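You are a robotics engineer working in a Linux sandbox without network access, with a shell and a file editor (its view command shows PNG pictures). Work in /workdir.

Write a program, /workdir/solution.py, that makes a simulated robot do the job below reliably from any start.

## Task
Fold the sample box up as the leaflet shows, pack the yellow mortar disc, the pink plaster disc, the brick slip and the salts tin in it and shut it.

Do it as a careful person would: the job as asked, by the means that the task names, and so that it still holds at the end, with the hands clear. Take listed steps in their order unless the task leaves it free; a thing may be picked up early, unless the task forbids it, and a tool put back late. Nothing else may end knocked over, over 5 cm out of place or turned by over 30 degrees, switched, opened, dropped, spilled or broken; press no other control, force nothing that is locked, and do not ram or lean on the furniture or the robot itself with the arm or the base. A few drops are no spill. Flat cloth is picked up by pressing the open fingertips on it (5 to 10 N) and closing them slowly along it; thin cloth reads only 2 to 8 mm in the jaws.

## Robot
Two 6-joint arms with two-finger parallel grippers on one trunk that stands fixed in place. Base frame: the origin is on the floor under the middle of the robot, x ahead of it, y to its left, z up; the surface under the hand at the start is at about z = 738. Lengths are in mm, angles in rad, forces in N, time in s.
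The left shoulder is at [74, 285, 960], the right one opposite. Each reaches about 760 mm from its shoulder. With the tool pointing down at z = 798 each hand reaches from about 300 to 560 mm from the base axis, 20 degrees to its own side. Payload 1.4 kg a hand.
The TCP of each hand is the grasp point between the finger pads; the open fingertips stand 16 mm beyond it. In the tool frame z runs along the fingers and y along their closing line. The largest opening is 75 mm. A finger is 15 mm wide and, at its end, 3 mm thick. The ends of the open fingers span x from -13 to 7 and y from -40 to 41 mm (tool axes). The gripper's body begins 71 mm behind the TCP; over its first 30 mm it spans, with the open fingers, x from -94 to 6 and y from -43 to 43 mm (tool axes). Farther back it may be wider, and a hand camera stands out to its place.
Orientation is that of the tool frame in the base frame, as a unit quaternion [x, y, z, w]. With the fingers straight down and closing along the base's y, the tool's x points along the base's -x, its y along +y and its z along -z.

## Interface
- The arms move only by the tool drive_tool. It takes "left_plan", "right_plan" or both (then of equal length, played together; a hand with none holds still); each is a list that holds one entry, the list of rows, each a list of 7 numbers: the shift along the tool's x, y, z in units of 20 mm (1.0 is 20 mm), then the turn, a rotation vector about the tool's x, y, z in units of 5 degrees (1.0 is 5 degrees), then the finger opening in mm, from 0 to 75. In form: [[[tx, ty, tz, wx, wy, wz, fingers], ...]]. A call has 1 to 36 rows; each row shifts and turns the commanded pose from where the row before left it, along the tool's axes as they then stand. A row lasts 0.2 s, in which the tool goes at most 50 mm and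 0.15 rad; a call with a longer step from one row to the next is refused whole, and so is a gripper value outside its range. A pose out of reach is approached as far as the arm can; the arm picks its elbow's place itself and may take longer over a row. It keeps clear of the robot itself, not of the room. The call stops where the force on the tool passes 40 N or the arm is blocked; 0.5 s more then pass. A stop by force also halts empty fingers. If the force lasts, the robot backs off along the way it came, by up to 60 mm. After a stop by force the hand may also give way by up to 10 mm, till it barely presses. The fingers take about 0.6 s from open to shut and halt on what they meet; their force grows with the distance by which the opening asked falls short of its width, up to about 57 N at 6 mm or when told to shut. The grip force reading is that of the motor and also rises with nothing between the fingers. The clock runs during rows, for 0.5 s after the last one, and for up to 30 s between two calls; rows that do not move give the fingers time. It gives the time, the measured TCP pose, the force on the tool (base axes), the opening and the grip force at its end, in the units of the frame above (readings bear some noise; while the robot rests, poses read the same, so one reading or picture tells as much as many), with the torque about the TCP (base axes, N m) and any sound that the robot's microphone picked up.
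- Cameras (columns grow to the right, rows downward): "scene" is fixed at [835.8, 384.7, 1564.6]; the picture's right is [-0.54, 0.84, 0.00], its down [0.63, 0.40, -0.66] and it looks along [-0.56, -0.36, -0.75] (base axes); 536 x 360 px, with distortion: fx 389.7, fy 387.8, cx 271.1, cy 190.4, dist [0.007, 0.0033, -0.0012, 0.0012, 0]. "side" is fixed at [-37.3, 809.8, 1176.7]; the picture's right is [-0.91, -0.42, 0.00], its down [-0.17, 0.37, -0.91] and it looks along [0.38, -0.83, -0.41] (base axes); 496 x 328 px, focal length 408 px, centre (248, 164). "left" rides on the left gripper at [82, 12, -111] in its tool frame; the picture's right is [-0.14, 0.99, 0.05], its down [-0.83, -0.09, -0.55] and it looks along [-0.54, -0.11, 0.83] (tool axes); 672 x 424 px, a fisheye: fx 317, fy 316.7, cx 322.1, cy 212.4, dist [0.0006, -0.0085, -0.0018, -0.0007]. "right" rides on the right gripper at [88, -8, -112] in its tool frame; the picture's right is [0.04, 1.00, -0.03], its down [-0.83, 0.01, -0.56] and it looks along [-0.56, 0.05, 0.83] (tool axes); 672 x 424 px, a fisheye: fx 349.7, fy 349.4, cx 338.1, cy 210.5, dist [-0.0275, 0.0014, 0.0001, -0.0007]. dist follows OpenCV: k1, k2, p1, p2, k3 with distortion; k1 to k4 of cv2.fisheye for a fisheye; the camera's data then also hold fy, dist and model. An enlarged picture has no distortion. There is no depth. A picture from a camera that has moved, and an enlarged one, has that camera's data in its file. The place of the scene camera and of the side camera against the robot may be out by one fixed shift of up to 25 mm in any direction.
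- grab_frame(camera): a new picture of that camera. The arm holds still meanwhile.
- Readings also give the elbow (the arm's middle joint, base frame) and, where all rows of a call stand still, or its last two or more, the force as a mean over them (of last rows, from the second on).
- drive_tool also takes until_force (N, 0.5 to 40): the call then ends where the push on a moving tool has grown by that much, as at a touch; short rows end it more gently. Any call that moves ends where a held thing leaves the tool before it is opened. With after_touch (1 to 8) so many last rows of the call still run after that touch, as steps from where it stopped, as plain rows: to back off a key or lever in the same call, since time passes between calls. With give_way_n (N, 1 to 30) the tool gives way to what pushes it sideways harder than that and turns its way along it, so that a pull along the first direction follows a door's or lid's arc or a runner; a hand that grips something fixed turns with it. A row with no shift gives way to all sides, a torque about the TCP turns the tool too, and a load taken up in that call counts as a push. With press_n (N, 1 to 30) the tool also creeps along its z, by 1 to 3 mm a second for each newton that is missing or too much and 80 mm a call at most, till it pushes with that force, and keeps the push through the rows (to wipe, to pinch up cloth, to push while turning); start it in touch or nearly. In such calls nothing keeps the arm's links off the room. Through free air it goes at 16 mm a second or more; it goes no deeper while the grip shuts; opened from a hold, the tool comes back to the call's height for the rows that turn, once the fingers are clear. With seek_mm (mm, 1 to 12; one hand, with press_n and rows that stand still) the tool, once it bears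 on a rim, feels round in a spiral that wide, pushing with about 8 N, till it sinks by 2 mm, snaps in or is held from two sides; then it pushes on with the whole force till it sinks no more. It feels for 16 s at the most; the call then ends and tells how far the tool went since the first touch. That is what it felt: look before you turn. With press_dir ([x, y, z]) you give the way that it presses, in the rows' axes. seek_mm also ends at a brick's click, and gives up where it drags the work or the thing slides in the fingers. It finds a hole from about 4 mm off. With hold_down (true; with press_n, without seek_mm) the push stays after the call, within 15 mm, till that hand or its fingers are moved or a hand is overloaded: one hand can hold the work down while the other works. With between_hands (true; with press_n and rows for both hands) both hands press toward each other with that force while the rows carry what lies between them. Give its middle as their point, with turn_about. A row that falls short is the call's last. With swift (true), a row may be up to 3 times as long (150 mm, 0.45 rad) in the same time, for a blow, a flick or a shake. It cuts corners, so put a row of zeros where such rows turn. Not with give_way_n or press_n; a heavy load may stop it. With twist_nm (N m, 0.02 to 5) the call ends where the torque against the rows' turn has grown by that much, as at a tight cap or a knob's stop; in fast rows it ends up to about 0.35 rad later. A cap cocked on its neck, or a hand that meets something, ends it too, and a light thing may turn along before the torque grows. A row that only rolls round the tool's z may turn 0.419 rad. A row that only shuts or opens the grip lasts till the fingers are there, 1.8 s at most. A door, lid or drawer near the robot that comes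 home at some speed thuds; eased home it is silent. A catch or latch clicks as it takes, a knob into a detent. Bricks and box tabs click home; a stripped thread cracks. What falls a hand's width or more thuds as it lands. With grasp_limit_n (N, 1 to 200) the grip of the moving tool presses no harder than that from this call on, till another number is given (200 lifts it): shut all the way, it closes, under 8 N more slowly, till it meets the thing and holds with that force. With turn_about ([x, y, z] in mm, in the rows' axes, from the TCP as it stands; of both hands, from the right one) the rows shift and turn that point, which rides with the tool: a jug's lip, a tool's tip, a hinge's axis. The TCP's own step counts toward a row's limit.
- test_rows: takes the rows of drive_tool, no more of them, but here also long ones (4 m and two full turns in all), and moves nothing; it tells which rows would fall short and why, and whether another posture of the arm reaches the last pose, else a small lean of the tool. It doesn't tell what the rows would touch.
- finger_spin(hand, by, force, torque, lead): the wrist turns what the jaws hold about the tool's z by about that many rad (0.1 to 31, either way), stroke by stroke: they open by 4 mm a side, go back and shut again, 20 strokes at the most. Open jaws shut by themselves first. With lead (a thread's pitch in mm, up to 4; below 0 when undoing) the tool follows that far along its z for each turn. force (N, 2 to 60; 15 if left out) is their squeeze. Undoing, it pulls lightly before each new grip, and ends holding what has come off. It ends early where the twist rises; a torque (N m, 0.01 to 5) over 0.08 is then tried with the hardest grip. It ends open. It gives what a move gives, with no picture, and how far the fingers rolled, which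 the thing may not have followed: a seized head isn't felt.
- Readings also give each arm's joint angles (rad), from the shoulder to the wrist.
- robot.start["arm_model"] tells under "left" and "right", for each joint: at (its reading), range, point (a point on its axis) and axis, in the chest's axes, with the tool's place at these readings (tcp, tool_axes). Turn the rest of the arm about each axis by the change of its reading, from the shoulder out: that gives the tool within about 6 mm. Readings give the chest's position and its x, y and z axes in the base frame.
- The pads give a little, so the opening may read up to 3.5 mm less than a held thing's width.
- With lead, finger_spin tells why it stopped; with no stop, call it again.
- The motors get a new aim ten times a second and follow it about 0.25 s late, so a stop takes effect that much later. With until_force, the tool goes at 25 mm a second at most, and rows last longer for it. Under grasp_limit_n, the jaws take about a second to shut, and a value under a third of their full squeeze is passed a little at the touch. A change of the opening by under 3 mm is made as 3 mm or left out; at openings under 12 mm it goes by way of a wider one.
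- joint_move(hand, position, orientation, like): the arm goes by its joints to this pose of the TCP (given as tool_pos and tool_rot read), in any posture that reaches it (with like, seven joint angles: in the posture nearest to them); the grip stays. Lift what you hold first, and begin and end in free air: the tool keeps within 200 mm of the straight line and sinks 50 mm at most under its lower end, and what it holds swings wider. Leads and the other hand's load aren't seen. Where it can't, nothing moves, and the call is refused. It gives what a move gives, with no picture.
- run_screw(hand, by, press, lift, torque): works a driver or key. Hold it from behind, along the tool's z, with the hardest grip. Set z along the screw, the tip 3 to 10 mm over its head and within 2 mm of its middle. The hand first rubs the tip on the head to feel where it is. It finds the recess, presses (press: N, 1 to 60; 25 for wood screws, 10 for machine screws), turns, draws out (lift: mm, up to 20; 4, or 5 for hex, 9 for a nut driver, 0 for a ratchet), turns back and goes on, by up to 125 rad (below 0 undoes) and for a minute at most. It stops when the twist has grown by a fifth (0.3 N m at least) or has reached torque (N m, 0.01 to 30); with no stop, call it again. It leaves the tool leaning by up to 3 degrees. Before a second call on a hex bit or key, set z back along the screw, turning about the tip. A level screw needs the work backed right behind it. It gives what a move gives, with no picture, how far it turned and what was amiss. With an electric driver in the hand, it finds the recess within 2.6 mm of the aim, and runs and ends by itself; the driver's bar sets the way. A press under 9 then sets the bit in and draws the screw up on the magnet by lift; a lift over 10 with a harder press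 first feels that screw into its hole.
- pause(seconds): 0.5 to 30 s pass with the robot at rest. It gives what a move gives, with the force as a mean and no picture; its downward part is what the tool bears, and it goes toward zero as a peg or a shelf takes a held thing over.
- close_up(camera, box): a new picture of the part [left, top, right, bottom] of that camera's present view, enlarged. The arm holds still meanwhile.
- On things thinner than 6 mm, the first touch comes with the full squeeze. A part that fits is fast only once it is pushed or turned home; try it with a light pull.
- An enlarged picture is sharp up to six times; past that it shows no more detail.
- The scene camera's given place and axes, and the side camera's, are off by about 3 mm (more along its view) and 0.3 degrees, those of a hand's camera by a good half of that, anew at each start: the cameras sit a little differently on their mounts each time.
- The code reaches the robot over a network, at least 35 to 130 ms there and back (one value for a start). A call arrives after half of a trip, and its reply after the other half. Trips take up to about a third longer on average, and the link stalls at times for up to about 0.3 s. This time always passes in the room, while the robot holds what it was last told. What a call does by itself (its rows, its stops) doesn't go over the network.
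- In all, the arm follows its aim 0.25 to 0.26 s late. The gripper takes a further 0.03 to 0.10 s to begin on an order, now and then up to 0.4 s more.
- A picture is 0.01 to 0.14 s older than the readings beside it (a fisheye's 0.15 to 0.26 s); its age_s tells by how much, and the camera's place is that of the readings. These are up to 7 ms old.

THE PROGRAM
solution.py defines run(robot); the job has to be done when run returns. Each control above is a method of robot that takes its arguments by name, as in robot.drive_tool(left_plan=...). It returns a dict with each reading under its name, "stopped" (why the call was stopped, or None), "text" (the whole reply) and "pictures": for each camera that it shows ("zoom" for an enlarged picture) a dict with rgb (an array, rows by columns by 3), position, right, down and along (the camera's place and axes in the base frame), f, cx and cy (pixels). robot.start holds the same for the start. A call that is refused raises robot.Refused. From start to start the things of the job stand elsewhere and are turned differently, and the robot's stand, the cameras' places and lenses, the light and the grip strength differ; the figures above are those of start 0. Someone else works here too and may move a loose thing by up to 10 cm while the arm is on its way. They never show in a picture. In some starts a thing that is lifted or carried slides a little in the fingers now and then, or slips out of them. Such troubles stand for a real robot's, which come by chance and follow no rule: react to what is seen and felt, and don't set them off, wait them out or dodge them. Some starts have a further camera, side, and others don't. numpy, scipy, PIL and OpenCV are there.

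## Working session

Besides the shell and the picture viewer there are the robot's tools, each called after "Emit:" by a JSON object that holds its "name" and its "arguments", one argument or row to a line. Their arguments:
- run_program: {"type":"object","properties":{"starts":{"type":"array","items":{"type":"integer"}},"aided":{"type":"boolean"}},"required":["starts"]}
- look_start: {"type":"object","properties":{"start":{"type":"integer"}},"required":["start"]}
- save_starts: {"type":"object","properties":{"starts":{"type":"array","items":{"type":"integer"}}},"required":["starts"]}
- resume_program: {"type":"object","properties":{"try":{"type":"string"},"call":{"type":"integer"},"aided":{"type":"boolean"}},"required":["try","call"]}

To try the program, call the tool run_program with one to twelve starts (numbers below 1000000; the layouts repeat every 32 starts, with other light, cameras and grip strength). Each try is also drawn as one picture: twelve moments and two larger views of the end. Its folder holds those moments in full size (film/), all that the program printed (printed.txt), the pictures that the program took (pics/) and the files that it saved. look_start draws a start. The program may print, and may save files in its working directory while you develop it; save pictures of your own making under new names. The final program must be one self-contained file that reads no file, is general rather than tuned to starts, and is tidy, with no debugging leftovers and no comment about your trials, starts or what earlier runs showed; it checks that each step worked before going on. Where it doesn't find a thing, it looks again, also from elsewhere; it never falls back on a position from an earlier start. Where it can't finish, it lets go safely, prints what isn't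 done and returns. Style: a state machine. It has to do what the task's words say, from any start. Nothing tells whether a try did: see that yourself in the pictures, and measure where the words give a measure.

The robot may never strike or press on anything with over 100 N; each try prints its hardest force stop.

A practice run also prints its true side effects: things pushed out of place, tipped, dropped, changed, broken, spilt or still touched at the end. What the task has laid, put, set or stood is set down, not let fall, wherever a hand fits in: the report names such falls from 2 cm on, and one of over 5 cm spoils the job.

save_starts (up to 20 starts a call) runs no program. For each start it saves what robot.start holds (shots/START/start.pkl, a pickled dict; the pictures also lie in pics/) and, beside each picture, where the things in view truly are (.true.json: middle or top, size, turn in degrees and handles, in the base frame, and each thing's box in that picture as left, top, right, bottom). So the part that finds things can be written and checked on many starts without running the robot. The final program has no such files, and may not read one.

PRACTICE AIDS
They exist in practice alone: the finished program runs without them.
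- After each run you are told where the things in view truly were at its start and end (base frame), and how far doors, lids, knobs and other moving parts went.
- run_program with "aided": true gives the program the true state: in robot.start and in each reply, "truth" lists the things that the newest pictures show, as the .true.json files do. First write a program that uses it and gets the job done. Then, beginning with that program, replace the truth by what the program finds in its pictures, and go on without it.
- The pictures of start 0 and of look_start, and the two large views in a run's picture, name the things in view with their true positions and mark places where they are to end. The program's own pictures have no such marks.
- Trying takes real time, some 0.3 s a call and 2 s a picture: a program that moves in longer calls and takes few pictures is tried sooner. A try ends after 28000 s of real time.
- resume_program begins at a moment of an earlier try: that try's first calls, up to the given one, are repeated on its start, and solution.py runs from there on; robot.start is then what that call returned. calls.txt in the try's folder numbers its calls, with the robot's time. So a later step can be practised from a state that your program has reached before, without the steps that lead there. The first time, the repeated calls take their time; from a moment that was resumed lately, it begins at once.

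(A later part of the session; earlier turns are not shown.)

View /workdir/dev/m.png

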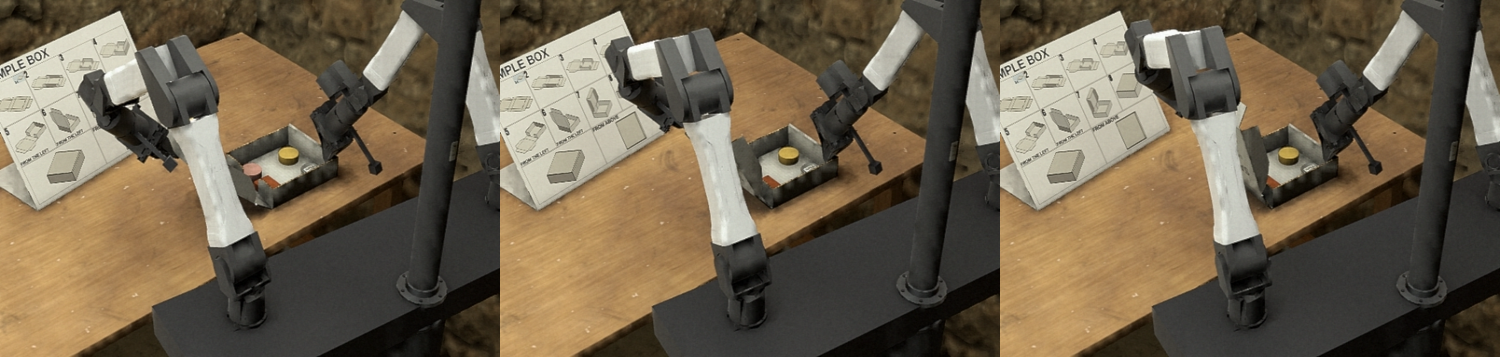

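```bash
cd /workdir && wc -l src/*.py && cat src/g_plans.py
```

```text
   208 src/a_geometry.py
   144 src/b_box.py
   161 src/c_arms.py
   163 src/d_vision.py
   133 src/e_things.py
   108 src/e_track.py
   180 src/f_bench.py
   394 src/g_plans.py
   172 src/h_watch.py
   195 src/i_carry.py
   306 src/j_fold.py
   158 src/k_job.py
  2322 total
# --------------------------------------------------------------------------
# The ways in which each step can be done
# --------------------------------------------------------------------------

Pick = namedtuple("Pick", "worth hand how first sweep")
Plan = namedtuple("Plan", "worth pose work hold")
AMPLE = 5.0
PRESS = 26.0


class Choices:
    """Ways for a hand to do one thing. Each entry holds a cost, its settings and its key ways in the box frame.

    The hand may touch the named panels, and has to keep clear of the others also at the given changes of their angles.
    """

    def __init__(self, hand, entries, touches=(), changes=()):
        self.hand, self.touches, self.changes = hand, touches, changes
        costs, self.hows, ways = zip(*entries)
        self.costs = np.array(costs)
        self.poses, self.openings, self.forces = (
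            np.array([[way[k] for way in entry] for entry in ways], float) for k in range(3))


def down(force):
    return np.array([0.0, 0.0, -force])


def finger(side, opening):
    """The tip of one finger's inner face, in the tool frame."""
    return (0.0, side * opening / 2, 16.0)


def raised(pose, height):
    return tr(0, 0, height - apply(pose, TIP)[2]) @ pose


def standing_on(spot, turn):
    """The pose in which the shut fingers just stand on the flat card."""
    return at((*spot, HALF + 7 * abs(turn[2, 0])), turn)


def press_turns(hand):
    s = -SIDE[hand]
    return [(tilt / 40 + abs(roll) / 120, tool(s * azimuth, tilt, s * roll))
            for azimuth in (0, 30, 60, 90) for tilt in (15, 30, 42) for roll in (-45, 0, 45)]


def presses(hand, spots, changes=()):
    """Holding the card down at one of the spots, each given with its cost."""
    poses = [(cost + extra, standing_on(spot, turn)) for cost, spot in spots for extra, turn in press_turns(hand)]
    return Choices(hand, [(cost, T, [Way(raised(T, 70), 0), Way(T, 0, down(PRESS))]) for cost, T in poses], (), changes)


def pinches(hand, poses, box, walls):
    """Holding a standing wall between the fingers."""
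    return Choices(hand, [(cost, T, [Way(raised(T, box.H + 20), 50), Way(T, 40)]) for cost, T in poses], walls)


class Flange:
    """A hand that straddles a panel, its inner finger beside the crease and its outer finger at the cut edge."""

    def __init__(self, box, name, along, side, lean):
        panel = box.panels[name]
        outline = apply(inv(panel.crease), np.pad(panel.outline, ((0, 0), (0, 1))))
        rim = outline[outline[:, 0] < outline[:, 0].min() + 1]
        self.width = -rim[0, 0] - (3 if name == "inner" else 0)
        self.inset = 10 if name == "inner" else min(11, (75 - self.width) / 2)
        self.span = self.width + self.inset
        self.wide = min(75, self.span + 9)
        self.crease = panel.crease @ tr(0, rim[:, 1].mean() + along)
        self.side, self.turn, self.hook = side, rx(lean) @ tool(-90 * side), finger(-side, 75)

    def straddle(self, opening, tilt, z=HALF):
        return self.crease @ at((self.inset, 0, z), ry(tilt) @ self.turn, finger(self.side, opening))

    def hook_at(self, place, force=(0, 0, 0)):
        return Way(self.crease @ at(place, self.turn, self.hook), 75, self.crease[:3, :3] @ force)

    def push(self, angle, force=0.0):
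        return self.hook_at(apply(ry(angle), (12 - self.width, 0, -HALF)), apply(ry(angle), (0, 0, force)))

    @staticmethod
    def press(tilt):
        return down(np.interp(tilt, (13, 35), (PRESS, 18)))

    def pinch_ways(self):
        return [Way(self.straddle(self.wide, -2.5, 65), self.wide), Way(self.straddle(self.wide, -2.5), 75, down(PRESS)),
                *(Way(self.straddle(self.span, tilt), self.span, self.press(tilt)) for tilt in (15, 35))]

    def fold_ways(self):
        return self.pinch_ways() + [self.hook_at((-self.width - 8, 0, 0)), self.push(90, 5), self.push(150, 19)]


def flange_step(box, name):
    """For each hand: its ways to fold a side or a wing, and the other hand's ways to hold the card meanwhile."""
    sx = np.sign(box.panels[name].outline[0, 0])
    if name.startswith("side"):
        ys = [(cost, s * (box.b - inset)) for s in (-1, 1) for cost, inset in ((0.5, 13), (0, 28))]
    else:
        ys = [(0.5, box.f + 13), (0, box.f + 28), (0.3, box.L - 28), (0.8, box.L - 16)]
    spots = [(cost + abs(x + 10) / 80, (sx * x, y)) for x in (-45, -10, 15) for cost, y in ys]
    flanges = [((lean / 14) ** 2 + abs(along) / 50, Flange(box, name, along, side, lean))
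               for along in (-18, 0, 18) for side in (-1, 1) for lean in (-20, -10, 0, 10, 20)]
    return [(Choices(hand, [(cost, flange, flange.fold_ways()) for cost, flange in flanges], box.family(name)),
             presses(OTHER[hand], spots, [{name: angle} for angle in (90, 130, 170)])) for hand in HANDS]


class Ear:
    """Shut fingers that sweep an ear of a standing side round its crease."""

    def __init__(self, box, name, turn):
        self.box, self.name, self.turn = box, name, turn
        self.spot = np.sign(box.panels[name].outline[0]) * (box.a + box.H - 24, box.b + 33)

    def push(self, angle, force=0.0, gap=0.0):
        panel = self.box.panels[self.name]
        T = self.box.frame(self.name, {panel.parent: 90, self.name: angle})
        balls = hand_balls(0.0)[:FINGER_BALLS]
        X = apply(inv(T) @ at(apply(T, (*self.spot, 0)), self.turn), balls[:, :3])
        over = block_distance(X[:, :2], panel.outline.min(0), panel.outline.max(0)) < balls[:, 3]
        depth = (X[over, 2] + balls[over, 3]).max() + HALF + gap
        return Way(at(apply(T, (*self.spot, -depth)), self.turn), 0, T[:3, 2] * force)

    def ways(self):
        ways = [self.push(angle, force) for angle, force in ((-55, 0), (30, 0), (100, 2), (165, 3))]
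        return [Way(raised(ways[0].pose, self.box.H + 20), 0)] + ways


def ear_step(box, name):
    sx, sy = np.sign(box.panels[name].outline[0])
    hand = "left" if sy > 0 else "right"
    ears = [(abs(azimuth - 50) / 40 + abs(tilt - 15) / 25 + abs(roll + 20) / 60,
             Ear(box, name, tool(-sy * azimuth, tilt, -sy * roll)))
            for azimuth in (10, 30, 50, 70) for tilt in (10, 22, 34) for roll in (-50, -20, 10)]
    holds = [(abs(y - 35) / 50 + tilt / 50, at((sx * box.a, -sy * y, box.H - 28), tool(90 * sy, tilt)))
             for y in (15, 30, 42, 55) for tilt in (10, 20, 30, 38, 45)]
    return [(Choices(hand, [(cost, ear, ear.ways()) for cost, ear in ears], [name]),
             pinches(OTHER[hand], holds, box, [box.panels[name].parent]))]


class Front:
    """A hand that raises the front wall and rolls the inner wall over the ears."""

    def __init__(self, box, tilt):
        self.box, self.turn, self.flange = box, tool(0, tilt), Flange(box, "inner", 0, 1, -tilt)
        self.opening = box.H - 12
        self.pusher = finger(1, self.opening + 3)

    def place(self, out, up):
        """A place given in wall heights before the front crease and above it."""
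        return 0, -self.box.b - out * self.box.H, up * self.box.H

    def hook_at(self, place, force=(0, 0, 0)):
        return Way(at(place, rx(10) @ self.turn, self.flange.hook), 75, force)

    def lift(self, wall, roll):
        T = self.box.frame("inner", {"front": wall, "top": roll / 2, "inner": roll / 2})
        return self.hook_at(apply(T, (0, 1 - self.box.end, -HALF)) + down(7), (0, 4 if wall < 20 else 2, 1))

    def shoulder(self, wall, out=None):
        """The outer finger's flank at the top of the front wall, once that is rolled."""
        _, y, z = apply(rx(-wall), (0, -1, 0))
        return self.hook_at(self.place(out or -y, max(0, z - 12 / self.box.H)), (0, 0 if out else 2, 0))

    def push_at(self, place, lean=20, force=(0, 0, 0)):
        return Way(at(place, rx(lean) @ self.turn, self.pusher), self.opening, force)

    def roll(self, angle):
        return self.push_at(apply(tr(0, 3.5 - self.box.b, self.box.H) @ rx(-angle), (0, 0, self.box.H - 20)))

    def astride(self, opening, z, force=0.0):
        return Way(at((0, max(opening, 12) / 2 - self.box.b - HALF, z), self.turn), opening, down(force))

    def ways(self):
        return self.flange.pinch_ways() + [self.lift(65, 25), self.push_at(self.place(2.2, 0.8)), self.roll(0),
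                                           self.roll(90), self.astride(0, 15, 33)]


def front_step(box):
    fronts = [(abs(tilt - 10) / 10, Front(box, tilt)) for tilt in (0, 10, 20)]
    spots = [(y / 100, (x, y)) for x in (-30, 0, 30) for y in (45, box.b - 15)]
    return [(Choices("right", [(cost, front, front.ways()) for cost, front in fronts],
                     box.family("front") + ["front earL", "front earR"]), presses("left", spots))]


class Lid:
    """The left hand at the lid: it pinches the flap, or it pushes with shut fingers."""
    FLANK = (0.0, -5.0, -4.0)

    def __init__(self, box, tilt, x=0.0, highest=85.0):
        self.box, self.turn, self.x, self.highest = box, tool(0, tilt), x, highest
        self.flange = Flange(box, "flap", x, -1, min(tilt, 20))
        self.ajar = self.angle_at(box.w + 27)

    def angle_at(self, height):
        """The lid's angle at which its end is that high above the walls."""
        return np.degrees(np.arccos(height / (self.box.L - self.box.f)))

    def felt(self, tip):
        """The lid's angle, from the place of a fingertip that presses on it."""
        return np.degrees(np.arctan2(self.box.b - tip[1], tip[2] - self.box.H - 2))

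    def pinch(self, back, flap, distance=24, force=0.0):
        T = self.box.frame("flap", {"back": back, "lid": 0, "flap": flap})
        return Way(at(apply(T, (self.x, self.box.L + distance, 0)), rx(max(38, back + flap) - 90) @ self.turn), 0,
                   apply(rx(back), (0, force, 0)))

    def approach(self, z):
        return Way(raised(self.pinch(0, 0, self.box.w + 25).pose, z), 25)

    def swing(self, back):
        return self.pinch(back, 34 - back / 3, force=1.5)

    def carry(self, back):
        edge = apply(self.box.frame("lid", {"back": back, "lid": 0}), (self.x, self.box.L, -HALF))
        return Way(at(edge, rx(-45) @ self.turn, self.FLANK), 0)

    def push(self, back, lid, share, force=(0, 0, 0)):
        spot = (self.x, self.box.f + share * (self.box.L - self.box.f), -4)
        return Way(at(apply(self.box.frame("lid", {"back": back, "lid": lid}), spot), rx(-45) @ self.turn), 0, force)

    def behind(self, z):
        return Way(at((self.x, self.box.L + 50, z), rx(-45) @ self.turn), 0)

    def crease_ways(self):
        return self.flange.pinch_ways() + [self.approach(60), self.approach(14), self.swing(45), self.swing(self.highest), self.pinch(0, 120)]

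    def shut_ways(self):
        return [self.behind(110), self.behind(12), self.carry(40), self.carry(70), self.push(92, 0, 0.3),
                self.push(92, 20, 0.65), self.push(92, 60, 0.65), self.push(92, 90, 0.65, down(12))]


def back_step(box):
    lids = [(abs(tilt - 10) / 25 + abs(x) / 30 + (85 - highest) / 15, Lid(box, tilt, x, highest))
            for tilt in (0, 10, 20, 30) for x in (-20, 0) for highest in (85, 70)]
    spots = [(abs(y - 40) / 60, (x, y)) for x in (-25, 0, 25) for y in (10, 40)]
    return [(Choices("left", [(cost, lid, lid.crease_ways()) for cost, lid in lids], box.family("back")),
             presses("right", spots))]


def stop_at(box, y, z, push=0.0, lean=35):
    """The right hand's shut fingers before the front wall, placed from the middle of its top."""
    return Way(at((0, y - box.b, box.H + z), rx(lean) @ tool(0, 10)), 0, (0, push, 0))


def shut_step(box):
    lids = [(abs(tilt - 10) / 15, Lid(box, tilt)) for tilt in (0, 10, 20, 30)]
    holds = [(abs(tilt - 38) / 20, at((36 - box.a, 3 - box.b, box.H - 22), tool(0, tilt))) for tilt in (20, 30, 38)]
    stops = [stop_at(box, -60, -14), stop_at(box, -35, 20, 0, 40), stop_at(box, -70, 40)]
    return [(Choices("left", [(cost, lid, lid.shut_ways()) for cost, lid in lids], box.family("back")),
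             Choices("right", [(cost, T, [Way(raised(T, box.H + 20), 50), Way(T, 30)] + stops) for cost, T in holds],
                     box.family("front") + box.family("sideL") + box.family("back")))]


def drag_step(box, shift):
    """One hand takes the box along by the shift, by a wall or else by pressing on its floor; the other keeps away."""
    step = []
    for hand, s in SIDE.items():
        holds = []
        for wall in box.walls():
            for along, tilt, azimuth, lean in product((-45, 0, 45), (0, 18, 34), (-90, 90), (0, 14)[:1 + (wall != "front")]):
                place = ry(lean) @ at((0.5 + 3 * (wall == "front"), along, box.H - 28), tool(azimuth, tilt))
                holds.append((abs(along) / 90 + tilt / 40 + lean / 7, box.panels[wall].crease @ place, 45, 0))
        holds = holds or [(abs(x) / 100 + abs(y - 60) / 100 + abs(tilt) / 20, standing_on((x, y), tool(-s * azimuth, tilt)), 0, 15)
                          for x, y, azimuth, tilt in product((-50, 0, 50), (-50, 0, 60), (0, 45, 90), (-15, 0, 15, 30))]
        ways = [(cost, T, [Way(move @ P, opening, down(force * (P is T))) for move in (np.eye(4), shift)
                           for P in (raised(T, box.H + 20), T)]) for cost, T, opening, force in holds]
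        rests = [(azimuth / 30, None, [Way(inv(box.pose) @ rest_pose(OTHER[hand], azimuth), 75)]) for azimuth in (0, 25)]
        step.append((Choices(hand, ways, box.walls() + ["top", "inner"] + ["front earL", "front earR"] * ("front" in box.walls())),
                     Choices(OTHER[hand], rests)))
    return step


class Planner(Bench):
    """Chooses how a step is done, and where the box has to lie for it."""

    def footing(self, choices, pose):
        """How far the fingertips that come down keep within the table's edges; one of two may also be well beyond them."""
        tips = choices.openings[..., None, None] * [[0, 0.5, 0], [0, -0.5, 0]] + TIP
        tips = apply(choices.poses[:, :, None], tips)
        depth = self.table.inside(apply(pose[..., None, None, None, :, :], tips))
        depth = np.maximum(depth, np.minimum(-18 - depth, np.minimum(depth[..., ::-1], 13)))
        return np.where(tips[..., 2] < 12, depth, np.inf).min((-1, -2))

    def fit(self, choices, ways=None, samples=()):
        """How far the hand keeps from the table, from the standing card that it may not touch and from samples."""
        balls = hand_balls(choices.openings[:, :ways])
        X, radii = apply(choices.poses[:, :ways, None], balls[..., :3]), balls[..., 3]
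        gap = X[..., 2] + np.where(np.arange(X.shape[-2]) < FINGER_BALLS, 100, 0)
        for changed in ({}, *choices.changes):
            gap = np.minimum(gap, self.box.distance(X, changed, [*choices.touches, *self.box.flat(changed)]))
        for sample in samples:
            gap = np.minimum(gap, sample.distance(apply(self.box.pose, X)))
        return (gap - radii).min((-1, -2))

    def rate(self, choices, pose, fit):
        """The choices that can be carried out with the box at the pose, the best first."""
        arm = self.arms[choices.hand]
        q, margin = arm.reach(pose @ choices.poses)
        worth = np.min([margin.min(1), (self.footing(choices, pose) - 6) / 2, fit], 0)
        kept = np.flatnonzero(worth > 0)
        if not len(kept):
            return []
        q, openings = q[kept], choices.openings[kept]
        torque = self.torque(choices.hand, q, choices.forces[kept] @ pose[:3, :3].T)
        X, radii = arm_balls(arm.root, q, openings)
        told = arm_balls(arm.root, q + SERVO_GIVE * torque, openings)[0][:, choices.forces.any((0, 2))]
        sweep = np.concatenate([X, told], 1).reshape(len(kept), -1, 3)
        radii = np.resize(radii, sweep.shape[1])
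        worth = np.min([worth[kept], arm.reach(pose @ choices.poses[kept], torque)[1].min(1),
                        (self.leeway(sweep, radii) - 12) / 3], 0)
        picks = [Pick(w, choices.hand, choices.hows[k], Way(choices.poses[k, 0], choices.openings[k, 0]), (X, radii))
                 for w, k, X in zip(np.minimum(worth, AMPLE) - choices.costs[kept], kept, sweep)]
        return sorted((pick for pick, w in zip(picks, worth) if w > 0), key=lambda pick: -pick.worth)

    def plan_at(self, step, fits, pose):
        """The best plan for a step with the box at the pose, or None."""
        best = Plan(-np.inf, pose, None, None)
        for (working, holding), (work_fit, hold_fit) in zip(step, fits):
            works = self.rate(working, pose, work_fit)[:8]
            holds = self.rate(holding, pose, hold_fit) if works else []
            for work in works:
                near = KDTree(work.sweep[0])
                for hold in holds:
                    worth = work.worth + hold.worth - AMPLE
                    if worth <= best.worth:
                        break
                    distance, k = near.query(hold.sweep[0], 6)
                    gap = (distance - work.sweep[1][k] - hold.sweep[1][:, None]).min()
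                    worth -= max(0, 30 - gap) / 4
                    if gap > 8 and worth > best.worth:
                        best = Plan(worth, pose, work, hold)
        return best if best.work else None

    def ease(self, poses):
        """How far a box at each pose keeps from sliding off the table and from what stands on it."""
        box = self.box
        rim = apply(poses[:, None], box.rims()[0][::3])
        floor = apply(poses[:, None], np.pad(box.panels["floor"].outline, ((0, 0), (0, 1))))
        lid = apply(poses, (0, (box.f + box.L) / 2, 0))
        return np.min([self.table.room(rim).min(1) - 12, self.table.inside(floor).min(1) + 25,
                       self.table.inside(lid) - 15], 0)

    def fits(self, step, ways=None):
        packed = [sample for name, sample in self.samples.items() if self.is_packed(name)]
        return [[self.fit(choices, ways, packed) for choices in pair] for pair in step]

    def handiest(self, names, make_step):
        """Of the named panels, the one that is best folded where the box lies."""
        plans = [self.plan_at(step, self.fits(step), self.box.pose) for step in (make_step(self.box, name) for name in names)]
        return names[np.argmax([plan.worth if plan else -99 for plan in plans])]

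    def plan(self, step, content=False):
        """The best plan for a step: where the box lies, if that will do, else at a better place nearby."""
        fits = self.fits(step)
        best = self.plan_at(step, fits, self.box.pose)
        if best and (content or best.worth > 0.5):
            return best
        yaws = range(-30, 31, 10) if self.box.walls() else [yaw_of(self.box.pose)]
        poses = np.array([tr(x, y, self.box.pose[2, 3]) @ rz(yaw)
                          for x, y, yaw in product(range(295, 560, 15), range(-175, 230, 25), yaws)])
        poses = poses[self.ease(poses) > 12]
        shift = inv(self.box.pose) @ poses
        front = apply(poses, (0, self.box.rims()[0][:, 1].min(), 0))
        cost = (1 + norm(shift[:, :2, 3], axis=1) / 150 + abs(turn_of(shift)[:, 2]) / 50 + abs(turn_of(poses)[:, 2]) / 50
                + np.maximum(0, 150 - front[:, :2] @ self.table.edges[1, :2] + self.table.edges[1, 2]) / 15)

        def hope(choices, poses):
            margin = self.arms[choices.hand].reach(poses[:, None, None] @ choices.poses)[1].min(-1)
            parts = apply(choices.poses[:, :, None], [(-44, 0, -90), (-44, 0, -200), (70, 0, -110), (0, 0, -10)])
            room = self.table.room(apply(poses[:, None, None, None], parts)).min((-1, -2))
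            worth = np.min([margin - 3, (self.footing(choices, poses) - 14) / 2, (room - 65) / 3], 0)
            return np.where(worth > -1, np.minimum(worth, AMPLE) - choices.costs, -99).max(1)

        hopes = np.full(len(poses), -99.0)
        for working, holding in step:
            worth = hope(working, poses) - cost
            likely = np.argsort(-worth)[:250]
            hopes[likely] = np.maximum(hopes[likely], worth[likely] + hope(holding, poses[likely]) - AMPLE)
        for _ in range(60):
            k = hopes.argmax()
            if hopes[k] <= (best.worth if best else -50):
                break
            plan = self.plan_at(step, fits, poses[k])
            if plan and (not best or min(hopes[k], plan.worth - cost[k]) > best.worth):
                best = plan._replace(worth=min(hopes[k], plan.worth - cost[k]))
            hopes -= 0.3 * (norm(apply(poses, (0, 80, 0)) - apply(poses[k], (0, 80, 0)), axis=1) < 30)
            hopes[k] = -99
        if not best:
            raise Trouble("the hands can't do this step anywhere on the table")
        return best
```

```bash
cd /workdir && cat src/j_fold.py
```

```text
# --------------------------------------------------------------------------
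# Folding
# --------------------------------------------------------------------------

# So many mm of a finger's way are lost before flat card follows it.
SLACK = 16.0


class Folder(Carrier):
    """Carries out the steps on the card."""

    def __init__(self, robot):
        super().__init__(robot)
        self.rolled = self.closed = False
        self.creased = set()

    def take_up(self, step):
        """Bring the box to where a step can be done and both hands to where it begins; gives the plan."""
        for moves in range(12):
            plan = self.plan(step, content=moves > 0)
            if plan.pose is not self.box.pose:
                self.drag(plan)
            elif not self.make_room(plan.work.sweep, plan.hold.sweep, self.footprint(plan.pose)):
                self.begin(plan)
                return plan
        raise Trouble("the box doesn't come to lie where the hands can work on it")

    def begin(self, plan):
        self.arrive({pick.hand: Way(self.box.pose @ pick.first.pose, pick.first.opening) for pick in (plan.work, plan.hold)})
        self.glance()

    def drag(self, later):
        """Slide the box to the place of a later plan, in as many goes as that takes."""
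        for _ in range(8):
            left = inv(self.box.pose) @ later.pose
            if norm(left[:3, 3]) < 7 and (abs(yaw_of(left)) < 4 or not self.box.walls()):
                return
            for share in (1, 0.7, 0.45, 0.25):
                shift = between(np.eye(4), left, [share], PIVOT)[0] if self.box.walls() else tr(*share * left[:3, 3])
                pull = shift if self.box.walls() else tr(*shift[:3, 3] * (1 + SLACK / norm(shift[:3, 3])))
                step = drag_step(self.box, pull)
                plan = self.plan_at(step, self.fits(step, 2), self.box.pose)
                if plan:
                    break
            else:
                raise Trouble("the hands can't slide the box")
            if not self.make_room(plan.work.sweep, later.work.sweep, later.hold.sweep, self.footprint(later.pose)):
                self.slide(plan, pull, shift)

    def slide(self, plan, pull, shift):
        hand, pose = plan.work.hand, plan.work.how
        self.begin(plan)
        self.take_hold(plan.work, 15)
        force = np.zeros(3) if self.box.walls() else down(15) + 6 * pull[:3, 3] / norm(pull[:3, 3])
        self.move({hand: [Way(T @ pose, 0, force) for T in between(np.eye(4), pull, np.linspace(0, 1, 6), PIVOT)]
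                   + [Way(pull @ pose, 0, force * (0, 0, 0.5))]}, step=8)
        self.move({hand: [Way(pull @ pose, min(plan.work.first.opening, 30))]}, hold=2)
        self.rise(hand)
        self.place_box(self.box.pose @ shift)
        self.observe([] if self.locked() else self.box.walls(), 30)

    def take_hold(self, hold, force=PRESS):
        """Pinch a wall with open fingers, or press the card down with shut ones."""
        if hold.first.opening:
            self.move({hold.hand: [Way(hold.how, 40), Way(hold.how, 0)]}, hold=2, grasp_limit_n=200)
        else:
            self.move({hold.hand: [Way(tr(0, 0, 10) @ hold.how, 0), Way(hold.how), Way(hold.how, 0, down(force))]})
        if norm(self.where(hold.hand) - apply(hold.how, TIP)) > 12:
            raise Trouble(f"the {hold.hand} hand didn't get to its hold")

    def leave_hold(self, hold):
        self.move({hold.hand: [Way(hold.how, min(hold.first.opening, 30))]}, hold=2)
        self.move({hold.hand: [Way(hold.first.pose)]})

    def pinch_up(self, hand, flange):
        """Lift a flat panel's edge: squeeze the panel against the finger that stands beside its crease, and tilt the hand.

        Where the edge slips off the finger, the crease has given a little, and the next go is easier.
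        """
        arm, place, wide = self.arms[hand], flange.straddle, flange.wide
        stand, tip = place(wide, -2.5), finger(flange.side, 25)
        for _ in range(4):
            self.move({hand: [Way(place(wide, -2.5, 8), wide), Way(stand), Way(stand, wide, down(5)), Way(stand, wide, down(PRESS))]},
                      point=tip, grasp_limit_n=200)
            self.move({hand: [Way(place(flange.span, -2.8), 0, down(PRESS))]}, rows=3, hold=3, point=tip, grasp_limit_n=16)
            tilt = 0
            for tilts, squeeze in (((-3, -3, -3, -3, -2, -1, 0, 2, 4, 6), 16), ((8, 10, 12, 13), 20), ((15, 18, 24, 35), 25)):
                if arm.gap > 30:
                    ways = [Way(place(arm.gap - (t - tilt) / 6, t), 0, flange.press(t)) for t in tilts]
                    self.move({hand: ways}, step=6, hold=2, point=finger(flange.side, arm.gap - 15), loose=True, grasp_limit_n=squeeze)
                    tilt = tilts[-1]
            lifted = tilt > 20 and arm.gap > 20
            self.move({hand: [Way(place(arm.gap, tilt), 0, down(14)), Way(place(75, tilt), 75, down(3)), Way(place(75, tilt / 2, 6))]},
                      point=finger(flange.side, 60), loose=True, grasp_limit_n=14)
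            self.move({hand: [Way(place(75, 0, 8))]}, grasp_limit_n=200)
            if not tilt:
                raise Trouble("the finger missed the card's edge")
            if lifted:
                return
        raise Trouble("the card's edge keeps slipping off the finger")

    def swing_over(self, hand, flange, angle, goal):
        """Catch a raised panel with the outer finger and feel it round its crease, to the goal or as far as it goes."""
        width, hook, push = flange.width, flange.hook, 3
        x, _, z = np.maximum(apply(ry(angle), (-width, 0, 0)) + down(14), (-width, 0, -1))
        self.move({hand: [flange.hook_at((-width - 8, 0, z + 9)), flange.hook_at((-width - 8, 0, z), down(2 * (z < 1))),
                          flange.hook_at((x, 0, z), (4 if angle < 30 else 1, 0, 0))]}, step=8, point=hook, grasp_limit_n=200)
        for count in range(30):
            x, _, z = apply(inv(flange.crease), self.where(hand, hook))
            flank = 10 if x < -1 else 0
            before, angle = angle, 180 - np.degrees(np.arctan2(z + flank, x))
            if count > 1 and angle > before + 50:
                raise Trouble("the finger lost the panel")
            if angle > min(goal - 4, 158) or push >= 19:
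                return angle
            stalled = angle < before + 5
            push = min(19, push + 4 * stalled) if angle > 125 else np.clip(push + 2 * stalled - 0.5, 3, 11)
            inward = (push + 4) / np.tan(np.radians(np.clip(angle + 25, 45, 90)))
            place = apply(ry(min(angle + 18, goal + 3)), (-width if flank else 11 - width, 0, 0)) + down(flank)
            force = apply(ry(angle + np.interp(angle, (100, 130), (5, -5))), (inward, 0, push))
            self.move({hand: [flange.hook_at(place, force)]}, step=6, point=hook)
        raise Trouble("the panel doesn't fold over")

    def fold_flange(self, name, goal):
        """Fold a side or a wing right over and hold it there, so that it springs back to upright."""
        plan = self.take_up(flange_step(self.box, name))
        hand, flange, angle = plan.work.hand, plan.work.how, self.box.angles[name]
        self.take_hold(plan.hold)
        if angle < 22:
            self.pinch_up(hand, flange)
        else:
            self.move({hand: [flange.hook_at((-flange.width - 8, 0, 65))]})
        angle = self.swing_over(hand, flange, np.clip(angle, 14, 70), goal)
        self.creased.add(name)
        self.box.angles[name] = 92
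        self.call("pause", seconds=8)
        self.move({hand: [flange.push(angle), flange.push(125), flange.push(100), flange.hook_at((-15, 0, 45)),
                          flange.hook_at((-15, 0, 75))]}, point=flange.hook)
        self.leave_hold(plan.hold)

    def fold_ear(self, name, furthest):
        plan = self.take_up(ear_step(self.box, name))
        hand, ear = plan.work.hand, plan.work.how
        start = -60 if self.box.angles[name] < 30 else 0
        self.take_hold(plan.hold)
        first = ear.push(start, gap=6)
        self.move({hand: [Way(raised(first.pose, self.box.H + 20), 0), first]}, grasp_limit_n=200)
        self.move({hand: [ear.push(angle, 1) for angle in np.arange(start + 15, furthest - 10, 15)] + [ear.push(furthest, 3)]},
                  step=12, hold=10)
        last, self.box.angles[name] = ear.push(65), 92
        self.move({hand: [ear.push(angle) for angle in np.linspace(furthest, 65, 5)] + [Way(raised(last.pose, self.box.H + 20))]})
        self.leave_hold(plan.hold)

    def roll_front(self):
        """Raise the front wall, roll the inner wall over the ears and press its tabs home."""
        plan = self.take_up(front_step(self.box))
        hand, front, box = plan.work.hand, plan.work.how, self.box
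        hook, H = front.flange.hook, box.H
        self.take_hold(plan.hold)
        if self.rolled:
            start = box.angles["front"] - 15
            self.move({hand: [front.hook_at(front.place(1.3, 1.9)), front.shoulder(start, 1.3)]}, point=hook, grasp_limit_n=200)
            self.move({hand: [front.shoulder(wall) for wall in np.linspace(start, 92, 7)]}, step=6, point=hook)
        else:
            if box.angles["front"] < 15:
                self.pinch_up(hand, front.flange)
                self.move({hand: [front.hook_at((0, -box.end - 4, 0)), front.hook_at((0, 6 - box.end, -2)),
                                  front.hook_at((0, 2 - box.end, -2), (0, 4, 0))]}, step=4, point=hook)
                for wall, roll in ((5, 20), (15, 32), (30, 32), (50, 30), (65, 25)):
                    self.move({hand: [front.lift(wall, roll)]}, step=6, point=hook)
                self.move({hand: [front.hook_at(front.place(*p)) for p in ((1.25, 1.52), (2.05, 1.07), (2.3, 1.8))]}, step=15, point=hook)
            self.move({hand: [front.push_at(front.place(2.3, 1.95)), front.push_at(front.place(2.2, 0.8))]}, point=front.pusher)
            self.move({hand: [front.push_at(front.place(*p)) for p in ((1.43, 0.86), (0.9, 1.34), (0.05, 1.62))]}, step=10, point=front.pusher)
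            self.move({hand: [front.roll(angle) for angle in range(15, 76, 15)]}, step=5, point=front.pusher)
        self.move({hand: [front.roll(90)] + [front.push_at((0, H - 14 - box.b, z), lean, (0, 1, 0)) for z, lean in ((H - 15, 8), (23, 0))]},
                  step=5, hold=1, point=front.pusher)
        for opening, z, force in ((H - 20, 18, 5), (H - 24, 11, 6), (H - 32, 10, 3), (0, 10, 0), (0, 10, 0)):
            self.move({hand: [front.astride(opening, z, force)]}, rows=3, hold=1, loose=True)
        if 5 < self.arms[hand].gap < 16:
            self.rolled = True
            box.angles.update(front=50, top=53, inner=53)
            self.press_tabs(hand, front)
        self.move({hand: [front.astride(0, 12)._replace(opening=55)]}, hold=2, grasp_limit_n=200)
        self.rise(hand)
        self.leave_hold(plan.hold)

    def press_tabs(self, hand, front):
        """Pinch the rolled wall and push it down, with a new grip each time, till both tabs have clicked."""
        for _ in range(9):
            if self.locked():
                break
            self.move({hand: [front.astride(0, 10)._replace(opening=16)] * 3 + [front.astride(0, 25)._replace(opening=16)]}, hold=1)
            self.move({hand: [front.astride(0, 25)]}, hold=5, grasp_limit_n=24)
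            for squeeze in (24, 19, 14, 9):
                if not self.locked() and self.where(hand)[2] > 7:
                    self.move({hand: [front.astride(0, 20, 33)]}, hold=2, grasp_limit_n=squeeze)
            self.move({hand: [front.astride(0, 12)]})

    def locked(self):
        return self.heard.count("click") > 1

    def crease_back(self):
        """Take the lid by its flap, swing it up so that the back wall's crease breaks in, and fold the flap."""
        plan = self.take_up(back_step(self.box))
        hand, lid = plan.work.hand, plan.work.how
        self.take_hold(plan.hold)
        if self.box.angles["flap"] < 10:
            self.pinch_up(hand, lid.flange)
        self.move({hand: [Way(plan.work.first.pose)]})
        self.travel(hand, self.box.pose @ lid.approach(60).pose, 25)
        self.move({hand: [lid.approach(14), lid.pinch(0, 28)._replace(opening=25)]}, step=12)
        self.move({hand: [lid.pinch(0, 34)]}, hold=4, grasp_limit_n=25)
        self.move({hand: [lid.swing(back) for back in np.linspace(0, lid.highest, 10)]}, step=12, hold=10)
        self.move({hand: [lid.swing(back) for back in np.linspace(lid.highest, 0, 10)]}, step=15)
        self.move({hand: [lid.pinch(0, flap) for flap in (45, 60, 80, 100, 120)]}, hold=2)
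        self.box.angles["flap"] = 58
        self.move({hand: [lid.pinch(0, 90), lid.pinch(0, 65), lid.pinch(0, 65)._replace(opening=30)]}, hold=3, grasp_limit_n=200)
        self.move({hand: [lid.pinch(0, 65, 110)._replace(opening=30)]})
        self.leave_hold(plan.hold)

    def shut_lid(self, lowered):
        plan = self.take_up(shut_step(self.box))
        if lowered or self.lower_lid(plan.work.how, plan.hold):
            self.box.angles.update(back=89, lid=92, flap=88)
            self.closed = self.press_lid(plan.work.how)
            self.rise("left")

    def lower_lid(self, lid, hold):
        """Swing the lid over while the right hand keeps the box in place, and tuck the flap in. Tells whether that is in."""
        box = self.box
        if box.angles["back"] < 25:
            self.raise_lid(lid, hold)
        else:
            self.right_lid(lid, hold)
        box.angles.update(back=52, lid=45, flap=65)
        self.place_box(box.pose @ tr(0, min(0, self.where("right")[1] + box.b + 4)))
        tucked = self.hook_flap(lid) and self.tuck_flap(lid)
        self.move({"left": [lid.push(91, 81, 0.65, down(2)) if tucked else lid.push(91, lid.ajar - 5, 0.65)],
                   "right": [stop_at(box, 10, 6, 0, 24), stop_at(box, -3, 25, 0, 24)]}, step=4)
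        self.move({"right": [stop_at(box, -40, 30), stop_at(box, -70, 40)]})
        if not tucked:
            self.move({"left": [lid.push(back, 45, 0.75) for back in (90, 70, 50, 30)]})
        return tucked

    def raise_lid(self, lid, hold):
        """Lift the lid off the table and over the box."""
        self.take_hold(hold)
        self.move({"left": [lid.behind(12)]}, grasp_limit_n=200)
        self.move({"left": [lid.carry(back) for back in (7, 15, 30, 45, 60, 70)]}, step=12)
        for angles in ((75, 0, 0.35), (92, 0, 0.3), (92, 10, 0.48), (92, 20, 0.63), (90, 8, 0.65)):
            self.move({"left": [lid.push(*angles)]}, step=12)
        self.leave_hold(hold)
        self.block_front(hold)
        self.move({"left": [lid.push(92, angle, 0.65) for angle in np.linspace(20, lid.ajar, 4)]}, step=12)

    def right_lid(self, lid, hold):
        """Bring a lid that stands half open over the box: the back wall goes first, so that the wings pass the ears."""
        back, angle = self.box.angles["back"], min(self.box.angles["lid"], 50)
        self.block_front(hold)
        self.move({"left": [lid.push(back, angle - 45, 0.6), lid.push(back - 15, angle - 20, 0.2)]}, grasp_limit_n=200)
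        self.move({"left": [lid.push(back, angle, 0.12) for back in np.linspace(back, 95, 4)]}, step=8)
        self.move({"left": [lid.push(94, angle + 5, 0.3), lid.push(92, lid.ajar, 0.65)]}, step=10)

    def block_front(self, hold):
        self.move({"right": [Way(tr(0, -70, 0) @ hold.first.pose)]
                   + [stop_at(self.box, y, z) for y, z in ((-60, 20), (-20, -14), (-4, -14))]})

    def hook_flap(self, lid):
        """Bend the flap down with the fingers' flank till their tip is behind the front wall, like a shoehorn."""
        box = self.box
        if lid.felt(self.where("left")) < lid.ajar - 10:
            self.move({"right": [stop_at(box, -30, -10), stop_at(box, -30, 25)]})
            return False
        self.move({"right": [stop_at(box, -25, -10), stop_at(box, -35, 20, 0, 40)]})
        for more in (0, 9, 18):
            self.move({"right": [stop_at(box, y + more, z, push, lean) for y, z, push, lean in
                                 ((-8, 20, 0, 40), (5, 14, 1, 38), (18, 6, 2, 30), (22, -9, 2, 24))]}, step=5, hold=2)
            _, y, z = self.where("right") - (0, -box.b, box.H)
            if y > 10 and z < -2:
                self.place_box(box.pose @ tr(0, more))
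                return True
        return False

    def tuck_flap(self, lid):
        """Press the lid down ever harder, so that the flap slides in along the fingers; these make room as it comes."""
        box = self.box
        entering, inside = lid.angle_at(box.w + 6), lid.angle_at(box.w - 12)
        for k in range(12):
            angle = lid.felt(self.where("left"))
            if angle > inside:
                return True
            room = np.interp(angle, (entering, inside), (0, 7))
            self.move({"left": [lid.push(91, min(lid.ajar + 4 * k + 4, 82), 0.65, (0, -1, -1 - k))],
                       "right": [stop_at(box, 19 - room, room - 8, 1.5, 24)]}, step=5)
        return False

    def press_lid(self, lid):
        """Press the lid flush with the walls. Easing off in between frees a flap that has caught on a sample."""
        for force in (10, 12, 16, 20):
            self.move({"left": [lid.push(91, 78, 0.65)]}, hold=2)
            self.move({"left": [lid.push(91, 90, 0.65, (0, -1, -3)), lid.push(92, 90, 0.65, (0, -2, -force))]}, step=6, hold=3)
            if self.where("left")[2] < self.box.H + 4:
                return True
        return False
```

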